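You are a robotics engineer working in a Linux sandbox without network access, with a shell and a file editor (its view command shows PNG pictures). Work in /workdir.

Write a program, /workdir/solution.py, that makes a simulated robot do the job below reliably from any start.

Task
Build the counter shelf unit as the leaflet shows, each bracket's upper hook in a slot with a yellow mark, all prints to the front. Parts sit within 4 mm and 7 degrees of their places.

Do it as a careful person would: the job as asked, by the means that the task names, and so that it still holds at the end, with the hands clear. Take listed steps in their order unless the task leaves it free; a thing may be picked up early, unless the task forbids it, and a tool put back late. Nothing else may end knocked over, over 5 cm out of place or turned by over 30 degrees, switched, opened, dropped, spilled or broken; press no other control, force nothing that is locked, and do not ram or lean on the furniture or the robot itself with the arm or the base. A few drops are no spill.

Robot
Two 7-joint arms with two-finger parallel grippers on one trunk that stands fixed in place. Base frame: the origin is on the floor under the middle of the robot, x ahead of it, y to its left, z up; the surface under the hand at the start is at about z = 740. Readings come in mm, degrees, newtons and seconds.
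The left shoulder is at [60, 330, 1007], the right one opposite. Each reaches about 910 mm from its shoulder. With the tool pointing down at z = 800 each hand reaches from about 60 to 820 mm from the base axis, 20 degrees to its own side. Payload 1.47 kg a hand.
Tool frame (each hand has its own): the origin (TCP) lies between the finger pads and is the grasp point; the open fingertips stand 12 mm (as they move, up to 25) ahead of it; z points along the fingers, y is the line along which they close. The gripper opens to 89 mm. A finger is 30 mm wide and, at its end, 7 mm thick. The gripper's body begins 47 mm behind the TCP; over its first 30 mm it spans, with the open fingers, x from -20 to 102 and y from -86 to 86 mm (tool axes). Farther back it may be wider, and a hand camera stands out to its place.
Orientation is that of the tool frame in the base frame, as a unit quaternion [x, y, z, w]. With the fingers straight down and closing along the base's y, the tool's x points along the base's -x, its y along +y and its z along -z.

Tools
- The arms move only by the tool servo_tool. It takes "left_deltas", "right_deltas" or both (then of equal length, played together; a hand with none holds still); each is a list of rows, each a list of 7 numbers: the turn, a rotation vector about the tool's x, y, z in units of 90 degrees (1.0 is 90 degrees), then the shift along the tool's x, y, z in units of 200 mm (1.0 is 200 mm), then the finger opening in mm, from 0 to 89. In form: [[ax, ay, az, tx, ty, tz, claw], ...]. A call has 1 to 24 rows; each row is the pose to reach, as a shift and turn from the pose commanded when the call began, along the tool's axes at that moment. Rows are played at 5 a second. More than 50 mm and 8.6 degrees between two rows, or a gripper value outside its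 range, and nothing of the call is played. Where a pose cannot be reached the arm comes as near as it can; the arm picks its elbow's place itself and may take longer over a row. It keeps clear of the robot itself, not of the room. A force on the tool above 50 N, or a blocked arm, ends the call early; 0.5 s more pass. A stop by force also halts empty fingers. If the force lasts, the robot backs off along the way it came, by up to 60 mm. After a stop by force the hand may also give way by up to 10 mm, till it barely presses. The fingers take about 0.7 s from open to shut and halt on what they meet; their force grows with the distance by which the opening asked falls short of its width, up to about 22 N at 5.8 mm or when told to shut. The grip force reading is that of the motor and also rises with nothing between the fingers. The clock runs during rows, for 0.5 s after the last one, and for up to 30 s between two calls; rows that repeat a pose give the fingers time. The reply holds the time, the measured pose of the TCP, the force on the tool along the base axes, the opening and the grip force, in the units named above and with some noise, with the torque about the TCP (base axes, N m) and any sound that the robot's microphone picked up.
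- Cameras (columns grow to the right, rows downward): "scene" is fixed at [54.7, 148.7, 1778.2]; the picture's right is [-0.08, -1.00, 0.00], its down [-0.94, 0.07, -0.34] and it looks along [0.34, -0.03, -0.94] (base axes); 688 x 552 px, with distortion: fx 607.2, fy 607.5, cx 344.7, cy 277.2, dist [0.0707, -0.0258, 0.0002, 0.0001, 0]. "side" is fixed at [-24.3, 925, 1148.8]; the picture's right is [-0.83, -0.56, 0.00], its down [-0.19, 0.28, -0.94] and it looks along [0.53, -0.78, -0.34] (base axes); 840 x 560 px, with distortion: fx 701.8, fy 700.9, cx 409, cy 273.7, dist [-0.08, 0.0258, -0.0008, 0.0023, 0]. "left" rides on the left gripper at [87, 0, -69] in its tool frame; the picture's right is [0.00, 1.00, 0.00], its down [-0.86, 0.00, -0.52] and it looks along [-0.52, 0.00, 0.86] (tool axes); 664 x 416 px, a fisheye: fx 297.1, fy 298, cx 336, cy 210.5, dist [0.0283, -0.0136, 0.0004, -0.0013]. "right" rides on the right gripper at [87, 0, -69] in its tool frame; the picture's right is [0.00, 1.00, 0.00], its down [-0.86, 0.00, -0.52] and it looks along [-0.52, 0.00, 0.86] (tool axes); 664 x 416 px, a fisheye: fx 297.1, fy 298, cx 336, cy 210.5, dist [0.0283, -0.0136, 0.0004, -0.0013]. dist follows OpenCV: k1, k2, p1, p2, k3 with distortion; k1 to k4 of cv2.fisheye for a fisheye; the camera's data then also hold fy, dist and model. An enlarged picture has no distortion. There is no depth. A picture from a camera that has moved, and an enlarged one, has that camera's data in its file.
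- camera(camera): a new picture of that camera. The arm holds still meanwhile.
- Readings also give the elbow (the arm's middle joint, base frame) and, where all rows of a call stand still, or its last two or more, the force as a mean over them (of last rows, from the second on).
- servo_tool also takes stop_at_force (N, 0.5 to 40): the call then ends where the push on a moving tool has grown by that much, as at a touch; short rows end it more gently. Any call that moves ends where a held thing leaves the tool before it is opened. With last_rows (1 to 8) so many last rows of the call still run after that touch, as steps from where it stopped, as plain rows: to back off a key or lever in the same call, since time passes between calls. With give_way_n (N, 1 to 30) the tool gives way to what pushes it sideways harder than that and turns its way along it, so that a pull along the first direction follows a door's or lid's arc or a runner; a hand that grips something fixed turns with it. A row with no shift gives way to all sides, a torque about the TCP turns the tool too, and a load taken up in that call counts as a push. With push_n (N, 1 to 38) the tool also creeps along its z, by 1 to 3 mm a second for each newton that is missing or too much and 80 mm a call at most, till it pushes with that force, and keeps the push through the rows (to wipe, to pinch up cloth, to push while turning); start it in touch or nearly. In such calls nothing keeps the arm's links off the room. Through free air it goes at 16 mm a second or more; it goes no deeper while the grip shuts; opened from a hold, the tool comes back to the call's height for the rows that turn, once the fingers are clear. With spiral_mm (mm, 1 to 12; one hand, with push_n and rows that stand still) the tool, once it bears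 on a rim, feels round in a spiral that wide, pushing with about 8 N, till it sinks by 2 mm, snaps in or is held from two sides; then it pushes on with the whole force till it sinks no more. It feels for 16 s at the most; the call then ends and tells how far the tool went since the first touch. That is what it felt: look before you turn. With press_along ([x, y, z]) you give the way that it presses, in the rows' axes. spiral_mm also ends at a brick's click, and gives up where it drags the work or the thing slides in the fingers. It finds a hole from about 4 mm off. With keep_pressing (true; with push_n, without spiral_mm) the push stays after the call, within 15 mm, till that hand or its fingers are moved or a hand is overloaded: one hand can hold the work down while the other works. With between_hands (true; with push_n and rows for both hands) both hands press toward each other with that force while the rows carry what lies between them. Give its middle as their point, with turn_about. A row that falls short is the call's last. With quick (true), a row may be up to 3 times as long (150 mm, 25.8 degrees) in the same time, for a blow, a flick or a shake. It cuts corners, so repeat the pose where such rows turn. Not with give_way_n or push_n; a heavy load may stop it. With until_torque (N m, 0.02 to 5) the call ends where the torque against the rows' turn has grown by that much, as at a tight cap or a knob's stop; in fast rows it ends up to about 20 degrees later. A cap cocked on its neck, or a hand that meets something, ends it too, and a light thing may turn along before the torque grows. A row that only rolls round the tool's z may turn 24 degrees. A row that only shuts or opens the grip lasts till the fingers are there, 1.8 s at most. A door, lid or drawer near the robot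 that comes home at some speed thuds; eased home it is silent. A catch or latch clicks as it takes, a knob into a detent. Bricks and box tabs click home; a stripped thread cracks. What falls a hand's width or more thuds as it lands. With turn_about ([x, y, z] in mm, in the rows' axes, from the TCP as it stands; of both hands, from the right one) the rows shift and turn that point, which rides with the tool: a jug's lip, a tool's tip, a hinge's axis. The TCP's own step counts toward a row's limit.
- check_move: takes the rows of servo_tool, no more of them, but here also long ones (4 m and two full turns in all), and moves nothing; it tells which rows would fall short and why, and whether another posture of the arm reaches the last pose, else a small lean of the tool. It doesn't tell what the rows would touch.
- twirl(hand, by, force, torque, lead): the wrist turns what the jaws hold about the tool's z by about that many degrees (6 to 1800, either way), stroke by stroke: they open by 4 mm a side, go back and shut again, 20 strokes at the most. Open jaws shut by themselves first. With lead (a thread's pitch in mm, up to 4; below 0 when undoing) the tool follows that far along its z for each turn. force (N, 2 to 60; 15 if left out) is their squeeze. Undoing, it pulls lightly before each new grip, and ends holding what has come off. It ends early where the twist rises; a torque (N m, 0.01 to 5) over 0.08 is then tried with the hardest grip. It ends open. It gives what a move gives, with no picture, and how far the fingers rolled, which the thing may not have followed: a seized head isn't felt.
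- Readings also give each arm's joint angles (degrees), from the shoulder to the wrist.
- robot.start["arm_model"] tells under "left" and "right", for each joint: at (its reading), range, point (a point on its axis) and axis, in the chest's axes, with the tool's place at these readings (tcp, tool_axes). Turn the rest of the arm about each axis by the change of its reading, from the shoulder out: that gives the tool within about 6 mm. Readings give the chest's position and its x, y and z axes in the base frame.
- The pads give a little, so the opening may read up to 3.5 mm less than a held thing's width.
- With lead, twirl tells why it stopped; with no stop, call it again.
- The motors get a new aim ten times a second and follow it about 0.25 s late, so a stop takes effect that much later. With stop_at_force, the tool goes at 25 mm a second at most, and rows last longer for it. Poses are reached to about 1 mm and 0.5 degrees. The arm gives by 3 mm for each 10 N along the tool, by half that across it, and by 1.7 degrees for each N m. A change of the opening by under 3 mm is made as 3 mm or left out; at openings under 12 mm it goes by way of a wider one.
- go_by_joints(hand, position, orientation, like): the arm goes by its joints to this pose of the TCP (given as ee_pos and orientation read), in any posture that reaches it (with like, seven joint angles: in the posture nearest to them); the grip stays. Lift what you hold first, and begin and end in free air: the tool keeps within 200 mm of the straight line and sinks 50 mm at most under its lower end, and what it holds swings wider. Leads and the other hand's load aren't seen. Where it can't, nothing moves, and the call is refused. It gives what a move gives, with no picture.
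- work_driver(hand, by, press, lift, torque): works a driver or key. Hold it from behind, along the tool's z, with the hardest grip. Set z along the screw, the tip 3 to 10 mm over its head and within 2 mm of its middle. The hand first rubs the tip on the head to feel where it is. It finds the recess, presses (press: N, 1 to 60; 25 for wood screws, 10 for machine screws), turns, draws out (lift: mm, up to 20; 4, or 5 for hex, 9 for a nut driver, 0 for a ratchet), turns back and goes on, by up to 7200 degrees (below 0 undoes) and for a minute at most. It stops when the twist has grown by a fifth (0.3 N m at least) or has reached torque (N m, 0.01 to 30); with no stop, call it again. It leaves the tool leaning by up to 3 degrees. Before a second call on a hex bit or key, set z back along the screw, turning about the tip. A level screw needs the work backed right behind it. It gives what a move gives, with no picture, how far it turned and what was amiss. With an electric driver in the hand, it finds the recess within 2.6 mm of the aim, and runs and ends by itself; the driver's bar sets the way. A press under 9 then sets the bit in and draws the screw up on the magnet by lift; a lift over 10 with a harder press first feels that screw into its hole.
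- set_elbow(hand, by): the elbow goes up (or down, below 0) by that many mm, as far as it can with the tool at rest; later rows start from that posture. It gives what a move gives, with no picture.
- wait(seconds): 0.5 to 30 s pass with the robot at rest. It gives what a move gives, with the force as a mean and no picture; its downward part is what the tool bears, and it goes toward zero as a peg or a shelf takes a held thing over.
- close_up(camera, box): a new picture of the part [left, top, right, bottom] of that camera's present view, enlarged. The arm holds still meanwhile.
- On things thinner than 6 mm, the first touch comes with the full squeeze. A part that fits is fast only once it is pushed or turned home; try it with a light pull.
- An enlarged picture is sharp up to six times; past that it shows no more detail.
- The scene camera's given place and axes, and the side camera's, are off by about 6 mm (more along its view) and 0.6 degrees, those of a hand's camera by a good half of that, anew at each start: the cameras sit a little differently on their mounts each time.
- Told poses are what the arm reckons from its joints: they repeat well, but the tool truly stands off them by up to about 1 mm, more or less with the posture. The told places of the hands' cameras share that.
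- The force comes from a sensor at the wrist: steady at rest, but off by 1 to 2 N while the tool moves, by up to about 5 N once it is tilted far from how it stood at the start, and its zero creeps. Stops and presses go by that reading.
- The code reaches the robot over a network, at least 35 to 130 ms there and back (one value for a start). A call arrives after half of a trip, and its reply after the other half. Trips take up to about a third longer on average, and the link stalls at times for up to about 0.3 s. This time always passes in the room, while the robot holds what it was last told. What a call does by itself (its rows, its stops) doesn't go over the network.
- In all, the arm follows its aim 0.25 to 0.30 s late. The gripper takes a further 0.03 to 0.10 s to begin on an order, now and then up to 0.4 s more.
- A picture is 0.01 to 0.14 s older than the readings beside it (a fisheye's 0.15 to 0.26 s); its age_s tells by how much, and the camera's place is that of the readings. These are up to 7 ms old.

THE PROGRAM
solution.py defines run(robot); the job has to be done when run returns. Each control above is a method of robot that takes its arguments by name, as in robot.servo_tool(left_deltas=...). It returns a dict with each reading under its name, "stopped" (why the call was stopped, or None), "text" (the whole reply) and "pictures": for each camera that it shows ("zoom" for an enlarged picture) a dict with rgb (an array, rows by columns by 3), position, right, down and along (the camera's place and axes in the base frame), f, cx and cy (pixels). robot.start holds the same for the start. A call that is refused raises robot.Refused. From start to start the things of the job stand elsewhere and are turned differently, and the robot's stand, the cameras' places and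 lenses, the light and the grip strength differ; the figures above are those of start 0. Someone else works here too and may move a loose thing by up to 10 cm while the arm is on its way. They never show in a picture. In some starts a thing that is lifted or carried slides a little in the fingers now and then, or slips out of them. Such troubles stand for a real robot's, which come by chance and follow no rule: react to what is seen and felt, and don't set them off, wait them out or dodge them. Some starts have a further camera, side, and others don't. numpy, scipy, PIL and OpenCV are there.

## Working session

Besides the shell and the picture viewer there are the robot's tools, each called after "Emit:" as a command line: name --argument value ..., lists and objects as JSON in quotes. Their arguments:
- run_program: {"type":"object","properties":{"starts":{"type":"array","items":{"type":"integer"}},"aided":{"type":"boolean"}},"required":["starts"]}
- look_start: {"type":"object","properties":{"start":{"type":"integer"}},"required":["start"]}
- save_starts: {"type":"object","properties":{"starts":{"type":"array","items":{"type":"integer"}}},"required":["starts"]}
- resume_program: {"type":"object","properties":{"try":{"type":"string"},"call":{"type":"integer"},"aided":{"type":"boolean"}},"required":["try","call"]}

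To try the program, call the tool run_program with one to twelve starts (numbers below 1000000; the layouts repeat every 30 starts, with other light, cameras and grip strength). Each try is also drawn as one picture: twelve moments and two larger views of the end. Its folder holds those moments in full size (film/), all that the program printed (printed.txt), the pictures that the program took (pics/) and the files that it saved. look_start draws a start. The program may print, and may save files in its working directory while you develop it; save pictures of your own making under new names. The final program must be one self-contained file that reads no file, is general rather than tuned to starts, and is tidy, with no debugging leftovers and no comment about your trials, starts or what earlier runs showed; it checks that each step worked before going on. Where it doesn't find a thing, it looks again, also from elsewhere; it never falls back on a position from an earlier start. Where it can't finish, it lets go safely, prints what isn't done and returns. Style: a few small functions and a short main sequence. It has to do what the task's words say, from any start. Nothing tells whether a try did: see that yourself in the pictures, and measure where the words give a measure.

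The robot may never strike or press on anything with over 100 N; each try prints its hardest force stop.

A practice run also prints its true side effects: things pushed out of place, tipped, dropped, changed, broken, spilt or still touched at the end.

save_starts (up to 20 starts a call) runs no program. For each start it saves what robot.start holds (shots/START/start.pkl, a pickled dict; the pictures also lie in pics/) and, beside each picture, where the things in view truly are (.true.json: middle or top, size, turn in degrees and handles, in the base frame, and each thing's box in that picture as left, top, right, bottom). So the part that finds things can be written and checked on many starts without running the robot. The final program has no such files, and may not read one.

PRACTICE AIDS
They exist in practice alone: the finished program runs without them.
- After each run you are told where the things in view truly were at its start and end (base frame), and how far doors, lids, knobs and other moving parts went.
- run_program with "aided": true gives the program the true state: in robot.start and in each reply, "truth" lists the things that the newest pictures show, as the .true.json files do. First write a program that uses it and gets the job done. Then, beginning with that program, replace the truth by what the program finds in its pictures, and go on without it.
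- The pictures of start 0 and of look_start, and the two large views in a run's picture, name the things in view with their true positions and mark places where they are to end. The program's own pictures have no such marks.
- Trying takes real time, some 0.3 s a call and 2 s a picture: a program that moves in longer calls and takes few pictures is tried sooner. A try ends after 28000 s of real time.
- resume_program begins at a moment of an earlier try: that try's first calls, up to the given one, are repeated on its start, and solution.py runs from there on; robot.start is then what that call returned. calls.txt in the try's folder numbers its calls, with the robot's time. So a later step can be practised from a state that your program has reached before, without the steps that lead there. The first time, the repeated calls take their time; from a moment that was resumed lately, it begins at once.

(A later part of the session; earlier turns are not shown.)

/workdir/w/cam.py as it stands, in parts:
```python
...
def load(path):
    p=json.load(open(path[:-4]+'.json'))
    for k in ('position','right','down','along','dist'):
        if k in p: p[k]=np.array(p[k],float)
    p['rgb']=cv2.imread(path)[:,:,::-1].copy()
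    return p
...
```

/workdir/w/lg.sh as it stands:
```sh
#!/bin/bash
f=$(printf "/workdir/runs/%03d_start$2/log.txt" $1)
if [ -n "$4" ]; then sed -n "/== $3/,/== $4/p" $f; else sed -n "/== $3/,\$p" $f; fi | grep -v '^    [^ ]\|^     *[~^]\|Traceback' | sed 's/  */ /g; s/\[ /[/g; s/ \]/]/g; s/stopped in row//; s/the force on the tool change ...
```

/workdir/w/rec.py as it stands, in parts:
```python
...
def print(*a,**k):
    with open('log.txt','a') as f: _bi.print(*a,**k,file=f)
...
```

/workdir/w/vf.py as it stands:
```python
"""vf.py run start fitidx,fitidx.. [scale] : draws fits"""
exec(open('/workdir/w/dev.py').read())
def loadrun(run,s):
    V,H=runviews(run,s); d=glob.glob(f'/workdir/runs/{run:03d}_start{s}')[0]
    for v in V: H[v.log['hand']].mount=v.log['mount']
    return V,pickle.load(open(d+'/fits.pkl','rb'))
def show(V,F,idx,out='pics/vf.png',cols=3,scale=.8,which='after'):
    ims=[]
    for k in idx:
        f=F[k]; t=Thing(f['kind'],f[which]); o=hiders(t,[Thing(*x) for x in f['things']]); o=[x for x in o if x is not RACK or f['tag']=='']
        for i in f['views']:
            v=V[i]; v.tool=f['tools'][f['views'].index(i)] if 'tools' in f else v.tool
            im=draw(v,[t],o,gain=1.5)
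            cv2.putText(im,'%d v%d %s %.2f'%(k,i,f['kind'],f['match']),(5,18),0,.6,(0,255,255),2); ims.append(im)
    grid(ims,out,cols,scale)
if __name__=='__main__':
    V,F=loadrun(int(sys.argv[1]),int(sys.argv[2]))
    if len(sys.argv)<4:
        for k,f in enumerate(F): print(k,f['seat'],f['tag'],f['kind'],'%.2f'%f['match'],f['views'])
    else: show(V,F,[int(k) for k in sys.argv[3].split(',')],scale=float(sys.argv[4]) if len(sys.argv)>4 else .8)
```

Emit:
run_program --starts '[93,97,98,99,100,101,104,105,106,107,114]' --aided true

```text
start 93: the program ran to its end; ended at 698 s after 380 calls; force stops 0; side effects: su upright1 is still touched; picture: runs/027_start93/film.png
truly, at the start (base frame, mm): shelf base middle [581.0, 69.0, 761.0], turned -6.0 degrees; slotted upright middle [674.0, -48.0, 856.0], turned 19.0 degrees; back panel middle [468.0, -147.0, 794.0], turned -90.0 degrees; slotted upright middle [290.0, -128.0, 856.0], turned -107.0 degrees; back panel middle [523.0, -147.0, 794.0], turned -90.0 degrees; shelf bracket middle [362.0, 198.0, 765.0], turned -90.0 degrees; shelf divider middle [375.0, 229.0, 764.0], turned 0.0 degrees; shelf bracket middle [362.0, 136.0, 765.0], turned -90.0 degrees; shelf divider middle [375.0, 167.0, 764.0], turned 0.0 degrees; metal shelf middle [349.0, 385.0, 757.0], turned -93.0 degrees; price fence middle [372.0, -147.0, 761.0], turned -90.0 degrees; shelf bracket middle [362.0, 74.0, 765.0], turned -90.0 degrees; shelf divider middle [375.0, 105.0, 764.0], turned 0.0 degrees; shelf bracket middle [362.0, 12.0, 765.0], turned -90.0 degrees; shelf divider middle [375.0, 43.0, 764.0], turned 0.0 degrees; metal shelf middle [481.0, 398.0, 757.0], turned -98.0 degrees
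truly, at the end (base frame, mm): shelf base middle [581.0, 69.0, 761.0], turned -6.0 degrees; slotted upright middle [481.0, 127.0, 864.0], turned -6.0 degrees; back panel middle [468.0, -147.0, 794.0], turned -90.0 degrees; slotted upright middle [169.0, -91.0, 750.0], turned -106.0 degrees; back panel middle [523.0, -147.0, 794.0], turned -90.0 degrees; shelf bracket middle [362.0, 198.0, 765.0], turned -90.0 degrees; shelf divider middle [375.0, 229.0, 764.0], turned 0.0 degrees; shelf bracket middle [362.0, 136.0, 765.0], turned -90.0 degrees; shelf divider middle [375.0, 167.0, 764.0], turned 0.0 degrees; metal shelf middle [349.0, 385.0, 757.0], turned -93.0 degrees; price fence middle [575.0, 12.0, 778.0], turned -6.0 degrees; shelf bracket middle [362.0, 74.0, 765.0], turned -90.0 degrees; shelf divider middle [375.0, 105.0, 764.0], turned 0.0 degrees; shelf bracket middle [362.0, 12.0, 765.0], turned -90.0 degrees; shelf divider middle [375.0, 43.0, 764.0], turned 0.0 degrees; metal shelf middle [481.0, 398.0, 757.0], turned -98.0 degrees
EXC right upright Trouble('the right upright could not be set')

start 97: the program ran to its end; ended at 2118 s after 1400 calls; force stops 0; side effects: none; picture: runs/027_start97/film.png
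truly, at the start (base frame, mm): shelf base middle [540.0, 141.0, 761.0], turned 6.0 degrees; slotted upright middle [622.0, -74.0, 856.0], turned -156.0 degrees; back panel middle [403.0, -94.0, 794.0], turned -90.0 degrees; slotted upright middle [659.0, -176.0, 856.0], turned -119.0 degrees; back panel middle [458.0, -94.0, 794.0], turned -90.0 degrees; shelf bracket middle [305.0, 275.0, 765.0], turned -94.0 degrees; shelf divider middle [320.0, 305.0, 764.0], turned -4.0 degrees; shelf bracket middle [301.0, 213.0, 765.0], turned -94.0 degrees; shelf divider middle [316.0, 243.0, 764.0], turned -4.0 degrees; metal shelf middle [301.0, 457.0, 757.0], turned 99.0 degrees; price fence middle [308.0, -94.0, 761.0], turned -90.0 degrees; shelf bracket middle [297.0, 151.0, 765.0], turned -94.0 degrees; shelf divider middle [312.0, 182.0, 764.0], turned -4.0 degrees; shelf bracket middle [293.0, 89.0, 765.0], turned -94.0 degrees; shelf divider middle [308.0, 120.0, 764.0], turned -4.0 degrees; metal shelf middle [451.0, 455.0, 757.0], turned -93.0 degrees
truly, at the end (base frame, mm): shelf base middle [540.0, 141.0, 761.0], turned 6.0 degrees; slotted upright middle [640.0, 199.0, 864.0], turned 6.0 degrees; back panel middle [535.0, 188.0, 831.0], turned -174.0 degrees; slotted upright middle [431.0, 177.0, 864.0], turned 6.0 degrees; back panel middle [536.0, 186.0, 928.0], turned -174.0 degrees; shelf bracket middle [645.0, 148.0, 924.0], turned 6.0 degrees; shelf divider middle [576.0, 138.0, 883.0], turned -84.0 degrees; shelf bracket middle [437.0, 127.0, 924.0], turned 6.0 degrees; shelf divider middle [507.0, 128.0, 971.0], turned 96.0 degrees; metal shelf middle [542.0, 130.0, 862.0], turned 6.0 degrees; price fence middle [546.0, 84.0, 778.0], turned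 6.0 degrees; shelf bracket middle [437.0, 128.0, 836.0], turned 6.0 degrees; shelf divider middle [507.0, 130.0, 883.0], turned 96.0 degrees; shelf bracket middle [644.0, 149.0, 836.0], turned 6.0 degrees; shelf divider middle [575.0, 134.0, 971.0], turned 96.0 degrees; metal shelf middle [542.0, 128.0, 950.0], turned 6.0 degrees

start 98: the program ran to its end; ended at 1028 s after 599 calls; force stops 0; side effects: none; picture: runs/027_start98/film.png
truly, at the start (base frame, mm): shelf base middle [521.0, 53.0, 761.0], turned -87.0 degrees; slotted upright middle [460.0, -332.0, 856.0], turned 69.0 degrees; back panel middle [468.0, -197.0, 794.0], turned -90.0 degrees; slotted upright middle [651.0, -237.0, 856.0], turned 96.0 degrees; back panel middle [523.0, -197.0, 794.0], turned -90.0 degrees; shelf bracket middle [335.0, 144.0, 765.0], turned -85.0 degrees; shelf divider middle [345.0, 176.0, 764.0], turned 5.0 degrees; shelf bracket middle [341.0, 82.0, 765.0], turned -85.0 degrees; shelf divider middle [351.0, 115.0, 764.0], turned 5.0 degrees; metal shelf middle [363.0, 349.0, 757.0], turned -94.0 degrees; price fence middle [372.0, -197.0, 761.0], turned -90.0 degrees; shelf bracket middle [346.0, 20.0, 765.0], turned -85.0 degrees; shelf divider middle [356.0, 53.0, 764.0], turned 5.0 degrees; shelf bracket middle [351.0, -41.0, 765.0], turned -85.0 degrees; shelf divider middle [362.0, -9.0, 764.0], turned 5.0 degrees; metal shelf middle [516.0, 317.0, 757.0], turned -90.0 degrees
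truly, at the end (base frame, mm): shelf base middle [521.0, 53.0, 761.0], turned -87.0 degrees; slotted upright middle [565.0, 160.0, 864.0], turned -87.0 degrees; back panel middle [482.0, 228.0, 778.0], turned 111.0 degrees; slotted upright middle [573.0, -50.0, 864.0], turned -87.0 degrees; back panel middle [569.0, 56.0, 831.0], turned -88.0 degrees; shelf bracket middle [335.0, 144.0, 765.0], turned -85.0 degrees; shelf divider middle [345.0, 176.0, 764.0], turned 5.0 degrees; shelf bracket middle [341.0, 82.0, 765.0], turned -85.0 degrees; shelf divider middle [351.0, 115.0, 764.0], turned 5.0 degrees; metal shelf middle [363.0, 349.0, 757.0], turned -94.0 degrees; price fence middle [463.0, 50.0, 778.0], turned -87.0 degrees; shelf bracket middle [346.0, 20.0, 765.0], turned -85.0 degrees; shelf divider middle [356.0, 53.0, 764.0], turned 5.0 degrees; shelf bracket middle [351.0, -41.0, 765.0], turned -85.0 degrees; shelf divider middle [362.0, -9.0, 764.0], turned 5.0 degrees; metal shelf middle [516.0, 317.0, 757.0], turned -90.0 degrees
EXC upper panel Trouble('the upper panel could not be set')

start 99: the program ran to its end; ended at 2302 s after 1469 calls; force stops 0; side effects: none; picture: runs/027_start99/film.png
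truly, at the start (base frame, mm): shelf base middle [493.0, 55.0, 761.0], turned -89.0 degrees; slotted upright middle [619.0, -155.0, 856.0], turned 94.0 degrees; back panel middle [418.0, -197.0, 794.0], turned -90.0 degrees; slotted upright middle [630.0, 33.0, 856.0], turned 118.0 degrees; back panel middle [473.0, -197.0, 794.0], turned -90.0 degrees; shelf bracket middle [282.0, 160.0, 765.0], turned -88.0 degrees; shelf divider middle [294.0, 192.0, 764.0], turned 2.0 degrees; shelf bracket middle [284.0, 98.0, 765.0], turned -88.0 degrees; shelf divider middle [296.0, 130.0, 764.0], turned 2.0 degrees; metal shelf middle [313.0, 347.0, 757.0], turned -90.0 degrees; price fence middle [322.0, -197.0, 761.0], turned -90.0 degrees; shelf bracket middle [286.0, 36.0, 765.0], turned -88.0 degrees; shelf divider middle [298.0, 68.0, 764.0], turned 2.0 degrees; shelf bracket middle [288.0, -26.0, 765.0], turned -88.0 degrees; shelf divider middle [300.0, 6.0, 764.0], turned 2.0 degrees; metal shelf middle [450.0, 337.0, 757.0], turned 90.0 degrees
truly, at the end (base frame, mm): shelf base middle [494.0, 55.0, 761.0], turned -89.0 degrees; slotted upright middle [542.0, -49.0, 864.0], turned -89.0 degrees; back panel middle [541.0, 55.0, 831.0], turned 91.0 degrees; slotted upright middle [540.0, 161.0, 864.0], turned -89.0 degrees; back panel middle [539.0, 55.0, 928.0], turned -89.0 degrees; shelf bracket middle [490.0, 161.0, 836.0], turned -89.0 degrees; shelf divider middle [484.0, 89.0, 883.0], turned 1.0 degrees; shelf bracket middle [492.0, -50.0, 836.0], turned -89.0 degrees; shelf divider middle [485.0, 19.0, 883.0], turned 1.0 degrees; metal shelf middle [483.0, 56.0, 950.0], turned -89.0 degrees; price fence middle [437.0, 55.0, 778.0], turned -89.0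 degrees; shelf bracket middle [491.0, -50.0, 924.0], turned -89.0 degrees; shelf divider middle [485.0, 91.0, 971.0], turned -179.0 degrees; shelf bracket middle [489.0, 161.0, 924.0], turned -90.0 degrees; shelf divider middle [486.0, 21.0, 971.0], turned -179.0 degrees; metal shelf middle [482.0, 54.0, 862.0], turned -89.0 degrees

start 100: the program ran to its end; ended at 1175 s after 688 calls; force stops 0; side effects: none; picture: runs/027_start100/film.png
truly, at the start (base frame, mm): shelf base middle [503.0, 58.0, 761.0], turned -82.0 degrees; slotted upright middle [624.0, -156.0, 856.0], turned -178.0 degrees; back panel middle [418.0, -197.0, 794.0], turned -90.0 degrees; slotted upright middle [235.0, -305.0, 856.0], turned -70.0 degrees; back panel middle [473.0, -197.0, 794.0], turned -90.0 degrees; shelf bracket middle [336.0, 139.0, 765.0], turned -90.0 degrees; shelf divider middle [349.0, 170.0, 764.0], turned 0.0 degrees; shelf bracket middle [336.0, 77.0, 765.0], turned -90.0 degrees; shelf divider middle [349.0, 108.0, 764.0], turned 0.0 degrees; metal shelf middle [295.0, 334.0, 757.0], turned -91.0 degrees; price fence middle [322.0, -197.0, 761.0], turned -90.0 degrees; shelf bracket middle [336.0, 15.0, 765.0], turned -90.0 degrees; shelf divider middle [349.0, 46.0, 764.0], turned 0.0 degrees; shelf bracket middle [336.0, -47.0, 765.0], turned -90.0 degrees; shelf divider middle [349.0, -16.0, 764.0], turned 0.0 degrees; metal shelf middle [459.0, 324.0, 757.0], turned -98.0 degrees
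truly, at the end (base frame, mm): shelf base middle [503.0, 58.0, 761.0], turned -82.0 degrees; slotted upright middle [565.0, -40.0, 864.0], turned -82.0 degrees; back panel middle [523.0, -98.0, 773.0], turned -55.0 degrees; slotted upright middle [536.0, 168.0, 864.0], turned -82.0 degrees; back panel middle [550.0, 65.0, 831.0], turned 98.0 degrees; shelf bracket middle [336.0, 139.0, 765.0], turned -90.0 degrees; shelf divider middle [349.0, 170.0, 764.0], turned 0.0 degrees; shelf bracket middle [336.0, 77.0, 765.0], turned -90.0 degrees; shelf divider middle [349.0, 108.0, 764.0], turned 0.0 degrees; metal shelf middle [295.0, 334.0, 757.0], turned -91.0 degrees; price fence middle [446.0, 50.0, 778.0], turned -82.0 degrees; shelf bracket middle [336.0, 15.0, 765.0], turned -90.0 degrees; shelf divider middle [349.0, 46.0, 764.0], turned 0.0 degrees; shelf bracket middle [336.0, -47.0, 765.0], turned -90.0 degrees; shelf divider middle [349.0, -16.0, 764.0], turned 0.0 degrees; metal shelf middle [459.0, 324.0, 757.0], turned -98.0 degrees
EXC upper panel Trouble('the upper panel could not be set')

start 101: the program ran to its end; ended at 298 s after 129 calls; force stops 0; side effects: su fence1 is still touched; picture: runs/027_start101/film.png
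truly, at the start (base frame, mm): shelf base middle [507.0, 125.0, 761.0], turned -90.0 degrees; slotted upright middle [410.0, 82.0, 856.0], turned 77.0 degrees; back panel middle [409.0, -145.0, 794.0], turned -88.0 degrees; slotted upright middle [643.0, -41.0, 856.0], turned 139.0 degrees; back panel middle [464.0, -143.0, 794.0], turned -88.0 degrees; shelf bracket middle [309.0, 189.0, 765.0], turned -92.0 degrees; shelf divider middle [323.0, 220.0, 764.0], turned -2.0 degrees; shelf bracket middle [306.0, 127.0, 765.0], turned -92.0 degrees; shelf divider middle [320.0, 158.0, 764.0], turned -2.0 degrees; metal shelf middle [320.0, 405.0, 757.0], turned -95.0 degrees; price fence middle [314.0, -148.0, 761.0], turned -88.0 degrees; shelf bracket middle [303.0, 65.0, 765.0], turned -92.0 degrees; shelf divider middle [318.0, 96.0, 764.0], turned -2.0 degrees; shelf bracket middle [301.0, 3.0, 765.0], turned -92.0 degrees; shelf divider middle [315.0, 34.0, 764.0], turned -2.0 degrees; metal shelf middle [471.0, 380.0, 757.0], turned -92.0 degrees
truly, at the end (base frame, mm): shelf base middle [507.0, 125.0, 761.0], turned -90.0 degrees; slotted upright middle [410.0, 82.0, 856.0], turned 77.0 degrees; back panel middle [409.0, -145.0, 794.0], turned -88.0 degrees; slotted upright middle [643.0, -41.0, 856.0], turned 139.0 degrees; back panel middle [464.0, -143.0, 794.0], turned -88.0 degrees; shelf bracket middle [309.0, 189.0, 765.0], turned -92.0 degrees; shelf divider middle [323.0, 220.0, 764.0], turned -2.0 degrees; shelf bracket middle [306.0, 127.0, 765.0], turned -92.0 degrees; shelf divider middle [320.0, 158.0, 764.0], turned -2.0 degrees; metal shelf middle [320.0, 405.0, 757.0], turned -95.0 degrees; price fence middle [371.0, 124.0, 870.0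], turned -90.0 degrees; shelf bracket middle [303.0, 65.0, 765.0], turned -92.0 degrees; shelf divider middle [318.0, 96.0, 764.0], turned -2.0 degrees; shelf bracket middle [301.0, 3.0, 765.0], turned -92.0 degrees; shelf divider middle [315.0, 34.0, 764.0], turned -2.0 degrees; metal shelf middle [471.0, 380.0, 757.0], turned -92.0 degrees
EXC bottom fence Trouble('the bottom fence could not be set')

start 104: the program ran to its end; ended at 2141 s after 1396 calls; force stops 0; side effects: none; picture: runs/027_start104/film.png
truly, at the start (base frame, mm): shelf base middle [537.0, 68.0, 761.0], turned -92.0 degrees; slotted upright middle [670.0, -155.0, 856.0], turned 73.0 degrees; back panel middle [463.0, -193.0, 794.0], turned -86.0 degrees; slotted upright middle [692.0, 89.0, 856.0], turned -11.0 degrees; back panel middle [518.0, -189.0, 794.0], turned -86.0 degrees; shelf bracket middle [376.0, 167.0, 765.0], turned -91.0 degrees; shelf divider middle [389.0, 198.0, 764.0], turned -1.0 degrees; shelf bracket middle [375.0, 105.0, 765.0], turned -91.0 degrees; shelf divider middle [388.0, 136.0, 764.0], turned -1.0 degrees; metal shelf middle [356.0, 351.0, 757.0], turned -91.0 degrees; price fence middle [368.0, -199.0, 761.0], turned -86.0 degrees; shelf bracket middle [374.0, 43.0, 765.0], turned -91.0 degrees; shelf divider middle [388.0, 74.0, 764.0], turned -1.0 degrees; shelf bracket middle [373.0, -19.0, 765.0], turned -91.0 degrees; shelf divider middle [387.0, 12.0, 764.0], turned -1.0 degrees; metal shelf middle [467.0, 348.0, 757.0], turned -90.0 degrees
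truly, at the end (base frame, mm): shelf base middle [537.0, 68.0, 761.0], turned -92.0 degrees; slotted upright middle [580.0, -39.0, 864.0], turned -92.0 degrees; back panel middle [584.0, 67.0, 831.0], turned -92.0 degrees; slotted upright middle [588.0, 171.0, 864.0], turned -92.0 degrees; back panel middle [582.0, 66.0, 928.0], turned -92.0 degrees; shelf bracket middle [538.0, 174.0, 836.0], turned -92.0 degrees; shelf divider middle [532.0, 103.0, 883.0], turned -2.0 degrees; shelf bracket middle [530.0, -36.0, 836.0], turned -92.0 degrees; shelf divider middle [529.0, 33.0, 883.0], turned -2.0 degrees; metal shelf middle [526.0, 68.0, 950.0], turned -93.0 degrees; price fence middle [486.0, 69.0, 876.0], turned -92.0 degrees; shelf bracket middle [529.0, -37.0, 924.0], turned -92.0 degrees; shelf divider middle [527.0, 32.0, 971.0], turned -3.0 degrees; shelf bracket middle [537.0, 173.0, 924.0], turned -92.0 degrees; shelf divider middle [530.0, 103.0, 971.0], turned 177.0 degrees; metal shelf middle [527.0, 68.0, 862.0], turned -92.0 degrees

start 105: the program ran to its end; ended at 2092 s after 1384 calls; force stops 0; side effects: none; picture: runs/027_start105/film.png
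truly, at the start (base frame, mm): shelf base middle [521.0, 128.0, 761.0], turned -89.0 degrees; slotted upright middle [452.0, -324.0, 856.0], turned -137.0 degrees; back panel middle [418.0, -147.0, 794.0], turned -90.0 degrees; slotted upright middle [524.0, -23.0, 856.0], turned -150.0 degrees; back panel middle [473.0, -147.0, 794.0], turned -90.0 degrees; shelf bracket middle [347.0, 187.0, 765.0], turned -95.0 degrees; shelf divider middle [363.0, 217.0, 764.0], turned -5.0 degrees; shelf bracket middle [342.0, 125.0, 765.0], turned -95.0 degrees; shelf divider middle [358.0, 155.0, 764.0], turned -5.0 degrees; metal shelf middle [290.0, 393.0, 757.0], turned -90.0 degrees; price fence middle [322.0, -147.0, 761.0], turned -90.0 degrees; shelf bracket middle [336.0, 63.0, 765.0], turned -95.0 degrees; shelf divider middle [352.0, 94.0, 764.0], turned -5.0 degrees; shelf bracket middle [331.0, 2.0, 765.0], turned -95.0 degrees; shelf divider middle [347.0, 32.0, 764.0], turned -5.0 degrees; metal shelf middle [442.0, 399.0, 757.0], turned -90.0 degrees
truly, at the end (base frame, mm): shelf base middle [521.0, 128.0, 761.0], turned -89.0 degrees; slotted upright middle [570.0, 24.0, 864.0], turned -89.0 degrees; back panel middle [568.0, 128.0, 831.0], turned 91.0 degrees; slotted upright middle [566.0, 234.0, 864.0], turned -89.0 degrees; back panel middle [567.0, 128.0, 928.0], turned 91.0 degrees; shelf bracket middle [520.0, 24.0, 836.0], turned -89.0 degrees; shelf divider middle [511.0, 162.0, 883.0], turned 1.0 degrees; shelf bracket middle [517.0, 233.0, 836.0], turned -89.0 degrees; shelf divider middle [512.0, 92.0, 883.0], turned -179.0 degrees; metal shelf middle [510.0, 128.0, 950.0], turned -89.0 degrees; price fence middle [463.0, 127.0, 778.0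], turned -89.0 degrees; shelf bracket middle [519.0, 23.0, 924.0], turned -89.0 degrees; shelf divider middle [513.0, 93.0, 971.0], turned -179.0 degrees; shelf bracket middle [516.0, 233.0, 924.0], turned -89.0 degrees; shelf divider middle [512.0, 163.0, 971.0], turned -179.0 degrees; metal shelf middle [509.0, 127.0, 862.0], turned -89.0 degrees

start 106: the program ran to its end; ended at 1456 s after 929 calls; force stops 0; side effects: none; picture: runs/027_start106/film.png
truly, at the start (base frame, mm): shelf base middle [501.0, 161.0, 761.0], turned -102.0 degrees; slotted upright middle [628.0, 126.0, 856.0], turned -157.0 degrees; back panel middle [417.0, -97.0, 794.0], turned -90.0 degrees; slotted upright middle [708.0, -189.0, 856.0], turned 149.0 degrees; back panel middle [472.0, -97.0, 794.0], turned -90.0 degrees; shelf bracket middle [304.0, 246.0, 765.0], turned -87.0 degrees; shelf divider middle [315.0, 278.0, 764.0], turned 3.0 degrees; shelf bracket middle [307.0, 184.0, 765.0], turned -87.0 degrees; shelf divider middle [318.0, 216.0, 764.0], turned 3.0 degrees; metal shelf middle [315.0, 448.0, 757.0], turned -91.0 degrees; price fence middle [322.0, -97.0, 761.0], turned -90.0 degrees; shelf bracket middle [310.0, 122.0, 765.0], turned -87.0 degrees; shelf divider middle [321.0, 154.0, 764.0], turned 3.0 degrees; shelf bracket middle [313.0, 60.0, 765.0], turned -87.0 degrees; shelf divider middle [324.0, 92.0, 764.0], turned 3.0 degrees; metal shelf middle [443.0, 447.0, 757.0], turned -90.0 degrees
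truly, at the end (base frame, mm): shelf base middle [501.0, 161.0, 761.0], turned -102.0 degrees; slotted upright middle [569.0, 253.0, 864.0], turned -102.0 degrees; back panel middle [547.0, 151.0, 831.0], turned -102.0 degrees; slotted upright middle [525.0, 48.0, 864.0], turned -102.0 degrees; back panel middle [546.0, 150.0, 928.0], turned 78.0 degrees; shelf bracket middle [304.0, 246.0, 765.0], turned -87.0 degrees; shelf divider middle [315.0, 278.0, 764.0], turned 3.0 degrees; shelf bracket middle [307.0, 184.0, 765.0], turned -87.0 degrees; shelf divider middle [318.0, 216.0, 764.0], turned 3.0 degrees; metal shelf middle [315.0, 448.0, 757.0], turned -91.0 degrees; price fence middle [446.0, 173.0, 778.0], turned -102.0 degrees; shelf bracket middle [476.0, 59.0, 836.0], turned -102.0 degrees; shelf divider middle [502.0, 198.0, 883.0], turned 168.0 degrees; shelf bracket middle [521.0, 264.0, 836.0], turned -102.0 degrees; shelf divider middle [324.0, 92.0, 764.0], turned 3.0 degrees; metal shelf middle [491.0, 164.0, 862.0], turned -102.0 degrees
EXC lower right divider Trouble('the lower right divider could not be set')

start 107: the program ran to its end; ended at 751 s after 411 calls; force stops 0; side effects: none; picture: runs/027_start107/film.png
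truly, at the start (base frame, mm): shelf base middle [504.0, 121.0, 761.0], turned -85.0 degrees; slotted upright middle [652.0, 33.0, 856.0], turned 180.0 degrees; back panel middle [406.0, -142.0, 794.0], turned -90.0 degrees; slotted upright middle [597.0, -49.0, 856.0], turned 101.0 degrees; back panel middle [461.0, -142.0, 794.0], turned -90.0 degrees; shelf bracket middle [293.0, 217.0, 765.0], turned -91.0 degrees; shelf divider middle [306.0, 249.0, 764.0], turned -1.0 degrees; shelf bracket middle [292.0, 155.0, 765.0], turned -91.0 degrees; shelf divider middle [306.0, 187.0, 764.0], turned -1.0 degrees; metal shelf middle [329.0, 410.0, 757.0], turned -93.0 degrees; price fence middle [311.0, -141.0, 761.0], turned -90.0 degrees; shelf bracket middle [291.0, 93.0, 765.0], turned -91.0 degrees; shelf divider middle [305.0, 125.0, 764.0], turned -1.0 degrees; shelf bracket middle [290.0, 31.0, 765.0], turned -91.0 degrees; shelf divider middle [304.0, 63.0, 764.0], turned -1.0 degrees; metal shelf middle [505.0, 389.0, 757.0], turned -70.0 degrees
truly, at the end (base frame, mm): shelf base middle [504.0, 121.0, 761.0], turned -85.0 degrees; slotted upright middle [586.0, 220.0, 769.0], turned -175.0 degrees; back panel middle [406.0, -142.0, 794.0], turned -90.0 degrees; slotted upright middle [542.0, 230.0, 864.0], turned -85.0 degrees; back panel middle [461.0, -142.0, 794.0], turned -90.0 degrees; shelf bracket middle [293.0, 217.0, 765.0], turned -91.0 degrees; shelf divider middle [306.0, 249.0, 764.0], turned -1.0 degrees; shelf bracket middle [292.0, 155.0, 765.0], turned -91.0 degrees; shelf divider middle [306.0, 187.0, 764.0], turned -1.0 degrees; metal shelf middle [329.0, 410.0, 757.0], turned -93.0 degrees; price fence middle [447.0, 115.0,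 778.0], turned -85.0 degrees; shelf bracket middle [291.0, 93.0, 765.0], turned -91.0 degrees; shelf divider middle [305.0, 125.0, 764.0], turned -1.0 degrees; shelf bracket middle [290.0, 31.0, 765.0], turned -91.0 degrees; shelf divider middle [304.0, 63.0, 764.0], turned -1.0 degrees; metal shelf middle [505.0, 390.0, 757.0], turned -70.0 degrees
EXC right upright Trouble('the right upright could not be set')

start 114: the program ran to its end; ended at 1229 s after 929 calls; force stops 0; side effects: su fence0 is still touched; picture: runs/027_start114/film.png
truly, at the start (base frame, mm): shelf base middle [516.0, 164.0, 761.0], turned -89.0 degrees; slotted upright middle [616.0, 24.0, 856.0], turned 94.0 degrees; back panel middle [407.0, -102.0, 794.0], turned -89.0 degrees; slotted upright middle [605.0, -116.0, 856.0], turned -97.0 degrees; back panel middle [462.0, -101.0, 794.0], turned -89.0 degrees; shelf bracket middle [324.0, 242.0, 765.0], turned -85.0 degrees; shelf divider middle [334.0, 274.0, 764.0], turned 5.0 degrees; shelf bracket middle [330.0, 180.0, 765.0], turned -85.0 degrees; shelf divider middle [340.0, 212.0, 764.0], turned 5.0 degrees; metal shelf middle [284.0, 450.0, 757.0], turned -91.0 degrees; price fence middle [311.0, -104.0, 761.0], turned -89.0 degrees; shelf bracket middle [336.0, 118.0, 765.0], turned -85.0 degrees; shelf divider middle [346.0, 151.0, 764.0], turned 5.0 degrees; shelf bracket middle [341.0, 56.0, 765.0], turned -85.0 degrees; shelf divider middle [351.0, 89.0, 764.0], turned 5.0 degrees; metal shelf middle [406.0, 433.0, 757.0], turned -83.0 degrees
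truly, at the end (base frame, mm): shelf base middle [516.0, 164.0, 761.0], turned -89.0 degrees; slotted upright middle [616.0, 24.0, 856.0], turned 94.0 degrees; back panel middle [406.0, -102.0, 794.0], turned -89.0 degrees; slotted upright middle [605.0, -116.0, 856.0], turned -97.0 degrees; back panel middle [461.0, -101.0, 794.0], turned -89.0 degrees; shelf bracket middle [324.0, 242.0, 765.0], turned -85.0 degrees; shelf divider middle [334.0, 274.0, 764.0], turned 5.0 degrees; shelf bracket middle [330.0, 180.0, 765.0], turned -85.0 degrees; shelf divider middle [340.0, 212.0, 764.0], turned 5.0 degrees; metal shelf middle [284.0, 450.0, 757.0], turned -91.0 degrees; price fence middle [458.0, 163.0, 778.0], turned -89.0 degrees; shelf bracket middle [336.0, 118.0, 765.0], turned -85.0 degrees; shelf divider middle [346.0, 151.0, 764.0], turned 5.0 degrees; shelf bracket middle [341.0, 56.0, 765.0], turned -85.0 degrees; shelf divider middle [351.0, 89.0, 764.0], turned 5.0 degrees; metal shelf middle [406.0, 433.0, 757.0], turned -83.0 degrees
EXC bottom fence Trouble('the bottom fence could not be set')
```

```bash
cd /workdir; grep -n "^[a-z ]*: \|^calls" runs/027_start*/log.txt | cut -c10-150; w/lg.sh 27 93 "right upright" | cut -c1-150 | head -40
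```

```text
start100/log.txt:26:left upright: the fingers did not get round the upright
start100/log.txt:83:lower panel: the panel slipped from the fingers
start100/log.txt:122:upper panel: no panel is within reach
start100/log.txt:124:upper panel: no panel is within reach
start100/log.txt:126:upper panel: no panel is within reach
start100/log.txt:128:upper panel: no panel is within reach
start100/log.txt:130:upper panel: no panel is within reach
start100/log.txt:132:upper panel: no panel is within reach
start100/log.txt:135:    try: _run0(SPY)
start100/log.txt:144:calls 688 sim 1174.4 real 1396 cpu 210
start101/log.txt:9:bottom fence: no free path
start101/log.txt:10:bottom fence: no free path
start101/log.txt:11:bottom fence: no free path
start101/log.txt:12:bottom fence: no free path
start101/log.txt:13:bottom fence: no free path
start101/log.txt:14:bottom fence: no free path
start101/log.txt:17:    try: _run0(SPY)
start101/log.txt:26:calls 129 sim 297.5 real 518 cpu 82
start104/log.txt:313:upper left divider: the divider slipped from the fingers
start104/log.txt:368:calls 1396 sim 2141.4 real 2178 cpu 170
start105/log.txt:386:calls 1384 sim 2092.2 real 2223 cpu 167
start106/log.txt:195:lower right divider: the arm cannot get there
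start106/log.txt:198:lower right divider: the arm cannot get there
start106/log.txt:201:lower right divider: the arm cannot get there
start106/log.txt:204:lower right divider: the arm cannot get there
start106/log.txt:207:lower right divider: the arm cannot get there
start106/log.txt:210:lower right divider: the arm cannot get there
start106/log.txt:213:    try: _run0(SPY)
start106/log.txt:222:calls 929 sim 1456.2 real 1568 cpu 141
start107/log.txt:46:right upright: the upright slipped from the fingers
start107/log.txt:48:right upright: no upright is within reach
start107/log.txt:50:right upright: no upright is within reach
start107/log.txt:52:right upright: no upright is within reach
start107/log.txt:54:right upright: no upright is within reach
start107/log.txt:56:right upright: no upright is within reach
start107/log.txt:59:    try: _run0(SPY)
start107/log.txt:68:calls 411 sim 751.0 real 959 cpu 160
start114/log.txt:20:bottom fence: the bottom fence is not in its place
start114/log.txt:21:bottom fence: no fence is within reach
start114/log.txt:145:bottom fence: the bottom fence does not go in
start114/log.txt:236:bottom fence: the bottom fence does not go in
start114/log.txt:350:bottom fence: the bottom fence does not go in
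start114/log.txt:453:bottom fence: the bottom fence does not go in
start114/log.txt:456:    try: _run0(SPY)
start114/log.txt:465:calls 929 sim 1229.2 real 1618 cpu 102
start93/log.txt:43:right upright: no upright is within reach
start93/log.txt:45:right upright: no upright is within reach
start93/log.txt:47:right upright: no upright is within reach
start93/log.txt:49:right upright: no upright is within reach
start93/log.txt:51:right upright: no upright is within reach
start93/log.txt:53:right upright: no upright is within reach
start93/log.txt:56:    try: _run0(SPY)
start93/log.txt:65:calls 380 sim 697.4 real 1076 cpu 150
start97/log.txt:377:calls 1400 sim 2118.3 real 2208 cpu 162
start98/log.txt:61:lower panel: the panel slipped from the fingers
start98/log.txt:84:upper panel: no panel is within reach
start98/log.txt:86:upper panel: no panel is within reach
start98/log.txt:88:upper panel: no panel is within reach
start98/log.txt:90:upper panel: no panel is within reach
start98/log.txt:92:upper panel: no panel is within reach
start98/log.txt:94:upper panel: no panel is within reach
start98/log.txt:97:    try: _run0(SPY)
start98/log.txt:106:calls 599 sim 1027.9 real 1252 cpu 193
start99/log.txt:458:calls 1469 sim 2301.6 real 2432 cpu 168
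== right upright call 203 t 383.2 cpu 70
right upright: no upright is within reach
[('she', 0.55, array([349., 386., 758.])), ('she', 0.52, array([481., 398., 757.])), ('pan', 0.64, array([468., -147., 795.])), ('pan', 0.59, array([5
right upright: no upright is within reach
[('she', 0.54, array([349., 386., 757.])), ('she', 0.52, array([481., 398., 757.])), ('pan', 0.61, array([523., -146., 796.])), ('pan', 0.6, array([46
right upright: no upright is within reach
[('she', 0.55, array([350., 386., 757.])), ('she', 0.53, array([481., 398., 756.])), ('pan', 0.64, array([524., -146., 795.])), ('pan', 0.62, array([4
right upright: no upright is within reach
[('she', 0.57, array([349., 386., 757.])), ('she', 0.52, array([481., 398., 757.])), ('pan', 0.65, array([468., -146., 795.])), ('pan', 0.6, array([52
right upright: no upright is within reach
[('she', 0.55, array([350., 386., 756.])), ('she', 0.53, array([481., 398., 757.])), ('pan', 0.59, array([468., -145., 796.])), ('pan', 0.6, array([52
right upright: no upright is within reach
  1413, in run
  1371, in run
  1328, in fill
<run_path>.Trouble: the right upright could not be set

calls 380 sim 697.4 real 1076 cpu 150
```

```bash
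cd /workdir && for a in "98 lower_panel" "100 lower_panel" "107 right_upright" "104 upper_left_divider"; do set -- $a; echo "--- $1"; w/lg.sh 27 $1 "${2//_/ }" | cut -c1-150 | sed '/slipped/q'; done; head -3 runs/027_start98/calls.txt | cut -c1-300
```

```text
--- 98
== lower panel call 264 t 465.6 cpu 76
 plan left 5.8 [-48.4 0. 87.5 178.46 0. -23.49]
 fit panel 0.71 [-0.58 -1.09 -0.36 -0.55 -0.03 0.03] v [54, 55]
 fit panel 0.82 [0.01 -0. -0.01 0.03 -0. 0.08] v [56]
 gripped 2.7 [0. 0. 0.6] [0.26 -0. 0.17 -0. -0.23 0.]
 [289] stop:  3 (left hand): the held thing left the tool; the commanded pose i
lower panel: the panel slipped from the fingers
--- 100
== lower panel call 321 t 530.1 cpu 78
 plan right 6.2 [-27.26 -0. 97.57 -0. -150. -0.]
 fit panel 0.67 [-0.74 -1.66 -0.83 -1.06 -0.03 -0.15] v [59, 60]
 fit panel 0.74 [0.03 -0.07 0.02 0.1 0.01 -0.01] v [61]
 gripped 3.2 [0.5 0.9 -0.4] [-0.48 0. -0.02 -0. -0.02 0.]
 fit upright 0.70 [1.67 0.09 -0.05 0.06 -0.45 0.15] v [62, 63]
 fit upright 0.72 [0.65 -0.04 -0.04 -0.02 -0.04 0.19] v [64, 65]
 fit ref upright 0.75 [-0.4 0.48 0.09 -0. 0.02 -0.] v [66]
 fit ref upright 0.66 [-0.04 0.18 0.04 0.01 0.02 0.] v [66]
 fit held panel 0.19 [-8.98 -0. -1.86 0. 5.9 -0.] v [66]
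 at [0.77 -0.03 204.08]
 fit ref upright 0.60 [-1.87 0.28 0.28 0. -0.05 0.] v [67]
 fit ref upright 0.68 [0.12 0.21 0.03 0.01 0.02 0.] v [67]
 fit held panel 0.21 [-0.49 -0. -7.86 -0. 0.12 0.] v [67]
 [379] stop:  6 (right hand): F
 felt [0. 0. 177. 1.6] at [0.77 -0.89 200.17] [-0.5 -0.6 0.5]
 [382] stop:  7 (right hand): F
lower panel: the panel slipped from the fingers
--- 107
== right upright call 210 t 390.5 cpu 75
 plan right 1.2 [8.5 0. 212.48 177.27 0. -31.26]
 fit upright 0.65 [-2.31 0.01 -0.31 0.09 0.13 0.08] v [44, 45]
 fit upright 0.64 [-0.19 -0.26 -0.16 -0. -0.03 0.09] v [46]
 gripped 20.0 [-0.1 0.7 0.5] [-0.01 0. -0.04 0. 0.25 0.]
 [234] stop:  5 (right hand): the held thing left the tool; the commanded pose 
right upright: the upright slipped from the fingers
--- 104
== upper left divider call 1137 t 1762.0 cpu 150
 plan left 0.3 [-0. -0. 46.49 0. 180. 0.]
 fit divider 0.73 [0.74 -1.21 0.23 0.15 0.01 -0.5] v [200, 201]
 fit divider 0.76 [0.02 -0. 0.02 0.07 -0. -0.05] v [202]
 gripped 2.9 [0. 0.2 0.2] [0.22 0. 0.39 0. 0.36 -0.]
 [1159] stop:  13 (left hand): the held thing left the tool; the commanded pose 
upper left divider: the divider slipped from the fingers
1 1.4 s servo_tool
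2 2.6 s servo_tool
3 8.1 s servo_tool
```

```bash
cd /workdir && for a in "98 284,292" "107 228,236" "104 1154,1161"; do set -- $a; sed -n "$2p" runs/027_start$1/calls.txt | tr '\n' ';'; echo; done; python3 w/vf.py 27 100 | grep "lower panel"; cat w/tr.py; grep -n "^\[" runs/027_start{98,100,107,93}/log.txt | sed 's/array//g; s/\. *,/,/g;s/ //g' | cut -c1-900 | awk 'NR%7==2'
```

```text
284 510.0 s servo_tool;285 511.2 s servo_tool;286 512.6 s servo_tool;287 513.7 s wait;288 513.7 s close_up;289 515.3 s servo_tool;290 520.1 s servo_tool;291 522.6 s servo_tool;292 523.6 s wait;
228 417.4 s wait;229 417.5 s close_up;230 421.2 s servo_tool;231 422.4 s servo_tool;232 423.8 s servo_tool;233 427.1 s servo_tool;234 429.9 s servo_tool;235 435.4 s servo_tool;236 437.3 s servo_tool;
1154 1786.3 s wait;1155 1786.4 s close_up;1156 1788.7 s servo_tool;1157 1789.8 s servo_tool;1158 1791.0 s servo_tool;1159 1794.5 s servo_tool;1160 1797.3 s servo_tool;1161 1802.8 s servo_tool;
39 lower panel  panel 0.67 [59, 60]
40 lower panel  panel 0.74 [61]
41 lower panel  upright 0.70 [62, 63]
42 lower panel  upright 0.72 [64, 65]
43 lower panel ref upright 0.75 [66]
44 lower panel ref upright 0.66 [66]
45 lower panel held panel 0.19 [66]
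46 lower panel ref upright 0.60 [67]
47 lower panel ref upright 0.68 [67]
48 lower panel held panel 0.21 [67]
49 lower panel  panel 0.58 [78, 79]
50 lower panel  panel 0.62 [80]
51 lower panel  upright 0.68 [81, 82]
52 lower panel  upright 0.73 [83, 84]
53 lower panel ref upright 0.76 [85]
54 lower panel ref upright 0.66 [85]
55 lower panel held panel 0.60 [85]
56 lower panel ref upright 0.76 [86]
57 lower panel ref upright 0.68 [86]
58 lower panel held panel 0.62 [86]
59 lower panel ref upright 0.74 [87]
60 lower panel ref upright 0.72 [87]
61 lower panel held panel 0.86 [87]
62 lower panel ref upright 0.77 [88]
63 lower panel ref upright 0.65 [88]
64 lower panel held panel 0.52 [88]
65 lower panel ref upright 0.76 [89]
66 lower panel ref upright 0.66 [89]
67 lower panel held panel 0.65 [89]
68 lower panel ref upright 0.74 [90]
69 lower panel ref upright 0.70 [90]
70 lower panel held panel 0.87 [90]
71 lower panel seated panel 0.83 [91, 92]
import pickle,sys,numpy as np
np.set_printoptions(precision=1,suppress=True,linewidth=200)
run,s=int(sys.argv[1]),int(sys.argv[2]); V=pickle.load(open(f'/workdir/runs/{run:03d}_start{s}/views.pkl','rb'))
for k in map(int,sys.argv[3].split(',')):
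    v=V[k]; print(k,v['tag'],v['call'],v['tool'][:3,3])
    for t in v['truth']:
        if any(w in t['name'] for w in sys.argv[4].split(',')): print('   ',{a:b for a,b in t.items() if a not in('box','boxes')})
runs/027_start98/log.txt:62:[('she',0.54,([364,349,756.])),('she',0.39,([516,317,757.])),('pan',0.58,([522,-197,795.])),('fen',0.58,([330,-195,761.])),('fen',0.54,([414,-196,760.])),('div',0.49,([363,-7,764.])),('div',0.52,([346,177,764.])),('div',0.51,([357,54,764.])),('div',0.53,([352,116,763.])),('bra',0.56,([343,82,763.])),('bra',0.52,([354,-42,764.])),('bra',0.52,([335,145,764.])),('bra',0.5,([348,20,764.])),('hea',0.62,([656,331,785.])),('bas',0.51,([519,53,761.])),('fen',0.56,([463,50,778.])),('upr',0.56,([564,161,863.])),('upr',0.58,([573,-50,863.])),('lea',0.43,([803,-12,871.]))]
runs/027_start100/log.txt:84:[('she',0.52,([460,324,756.])),('she',0.51,([295,335,757.])),('pan',0.55,([467,-197,795.])),('fen',0.57,([280,-197,761.])),('fen',0.55,([364,-194,760.])),('div',0.58,([347,172,763.])),('div',0.48,([349,-14,763.])),('div',0.52,([350,48,763.])),('div',0.52,([349,110,763.])),('bra',0.6,([339,139,764.])),('bra',0.56,([337,-46,765.])),('bra',0.54,([339,16,764.])),('bra',0.53,([339,77,764.])),('hea',0.54,([610,405,777.])),('bas',0.4,([502,57,761.])),('fen',0.55,([447,50,778.])),('upr',0.52,([536,168,863.])),('upr',0.61,([565,-40,864.])),('lea',0.45,([758,170,872.]))]
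runs/027_start107/log.txt:47:[('she',0.46,([503,390,758.])),('she',0.47,([329,411,756.])),('pan',0.57,([459,-141,795.])),('pan',0.49,([403,-141,794.])),('fen',0.53,([270,-135,761.])),('fen',0.5,([353,-138,761.])),('div',0.53,([307,250,763.])),('div',0.52,([301,64,763.])),('div',0.51,([306,126,763.])),('div',0.53,([305,188,763.])),('bra',0.54,([290,32,764.])),('bra',0.51,([295,94,764.])),('bra',0.52,([295,218,764.])),('bra',0.5,([296,157,764.])),('hea',0.53,([661,447,779.])),('bas',0.44,([501,121,762.])),('fen',0.51,([446,115,779.])),('upr',0.54,([541,230,864.])),('lea',0.43,([773,66,872.]))]
runs/027_start93/log.txt:46:[('she',0.54,([349,386,757.])),('she',0.52,([481,398,757.])),('pan',0.61,([523,-146,796.])),('pan',0.6,([468,-146,795.])),('fen',0.54,([330,-147,761.])),('fen',0.57,([415,-147,761.])),('div',0.58,([375,168,764.])),('div',0.58,([375,106,764.])),('div',0.55,([376,230,764.])),('div',0.51,([375,45,764.])),('bra',0.56,([364,136,766.])),('bra',0.53,([353,197,765.])),('bra',0.51,([364,75,765.])),('bra',0.49,([364,12,765.])),('hea',0.63,([711,415,779.])),('bas',0.41,([580,68,761.])),('fen',0.58,([576,13,778.])),('upr',0.58,([480,126,864.])),('lea',0.51,([835,145,872.]))]
```

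```bash
cd /workdir && python3 - <<'E'
import pickle,numpy as np
np.set_printoptions(precision=1,suppress=True,linewidth=200)
V=pickle.load(open('runs/027_start93/views.pkl','rb'))
last=None
for k,v in enumerate(V[:45]):
    u=[(t.get('middle')) for t in v['truth'] if 'upright' in t['name']]
    print(k,v['tag'],v['call'],v['hand'],v['tool'][:3,3],u)
E
ls runs/027_start93/film
```

```text
0 survey 8 right [ 380.2 -299.9 1160.7] [None, None]
1 survey 11 right [ 609.8 -280.3 1160. ] [None, None]
2 survey 14 right [ 600.3  -29.3 1160.6] [None, None]
3 survey 17 right [ 381.3  -49.9 1159.8] [None, None]
4 survey 21 right [ 170.8 -171.5 1159.5] [None, None]
5 survey 27 left [ 380.   460.  1159.8] [None, None]
6 survey 30 left [ 609.5  430.9 1160.8] [None, None]
7 survey 33 left [ 609.8  170.9 1158.3] [None, None]
8 survey 36 left [ 381.3  198.2 1160.4] [None, None]
9 survey 39 left [ 169.9  130.4 1159.7] [None, None]
10 survey 42 left [542.8  87.6 943.7] [None, None]
11 survey 45 left [512.3  61.3 945.1] [None, None]
12 survey 48 left [539.3 134.4 946. ] [None, None]
13 survey 52 left [548.6  83.2 945.9] [None, None]
14 survey 57 right [542.9  34.  933.4] [None, None]
15 survey 60 right [558.9  10.1 949.4] [None, None]
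16 survey 63 right [526.   66.1 948.3] [None, None]
17 survey 66 right [539.6  48.3 935.8] [None, None]
18 bottom fence 69 right [ 301.5 -207.8  922. ] [None, None]
19 bottom fence 72 right [ 487.8 -149.   902.8] [None, None]
20 bottom fence 77 left [ 291.9 -145.1  856.8] [None, None]
21 bottom fence 80 left [ 416.6 -145.4  856.4] [None, None]
22 bottom fence 90 left [ 372.3 -146.5  815.9] [None, None]
23 bottom fence 98 left [506.5 -25.9 847.4] [None, None]
24 bottom fence 101 left [579.4  57.5 846.8] [None, None]
25 bottom fence 105 right [ 525.2 -232.   983.5] [None, None]
26 bottom fence 119 right [ 525.2 -232.   983.5] [None, None]
27 bottom fence 123 right [ 525.2 -232.   983.5] [None, None]
28 bottom fence 129 left [571.5 -31.4 934.3] [None, None]
29 bottom fence 132 left [583.8  93.1 844.9] [None, None]
30 left upright 136 left [ 572.     9.4 1003.3] [None, None]
31 left upright 139 left [ 648.8  -67.5 1037. ] [None, None]
32 left upright 144 right [ 679.5  -94.2 1021.3] [None, None]
33 left upright 147 right [ 639.7   25.1 1021.9] [None, None]
34 left upright 153 right [ 665.8  -51.9 1015. ] [None, None]
35 left upright 161 right [ 467.9   84.1 1023.3] [None, None]
36 left upright 164 right [ 475.9  173.5 1023.6] [None, None]
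37 left upright 169 left [573.9 349.  970.6] [None, None]
38 left upright 183 left [573.9 349.1 970.6] [None, None]
39 left upright 193 left [573.9 349.1 970.6] [None, None]
40 left upright 199 right [ 462.7   48.8 1032.4] [None, None]
41 left upright 202 right [ 477.4  208.2 1033.3] [None, None]
42 right upright 206 right [ 379.9 -299.5 1159.2] [None, None]
43 right upright 209 right [ 610.2 -280.3 1159.6] [None, None]
44 right upright 212 right [ 599.5  -30.1 1160.8] [None, None]
00_0s.png
01_30s.png
02_52s.png
03_94s.png
04_121s.png
05_188s.png
06_236s.png
07_301s.png
08_376s.png
09_447s.png
10_580s.png
11_698s.png
```

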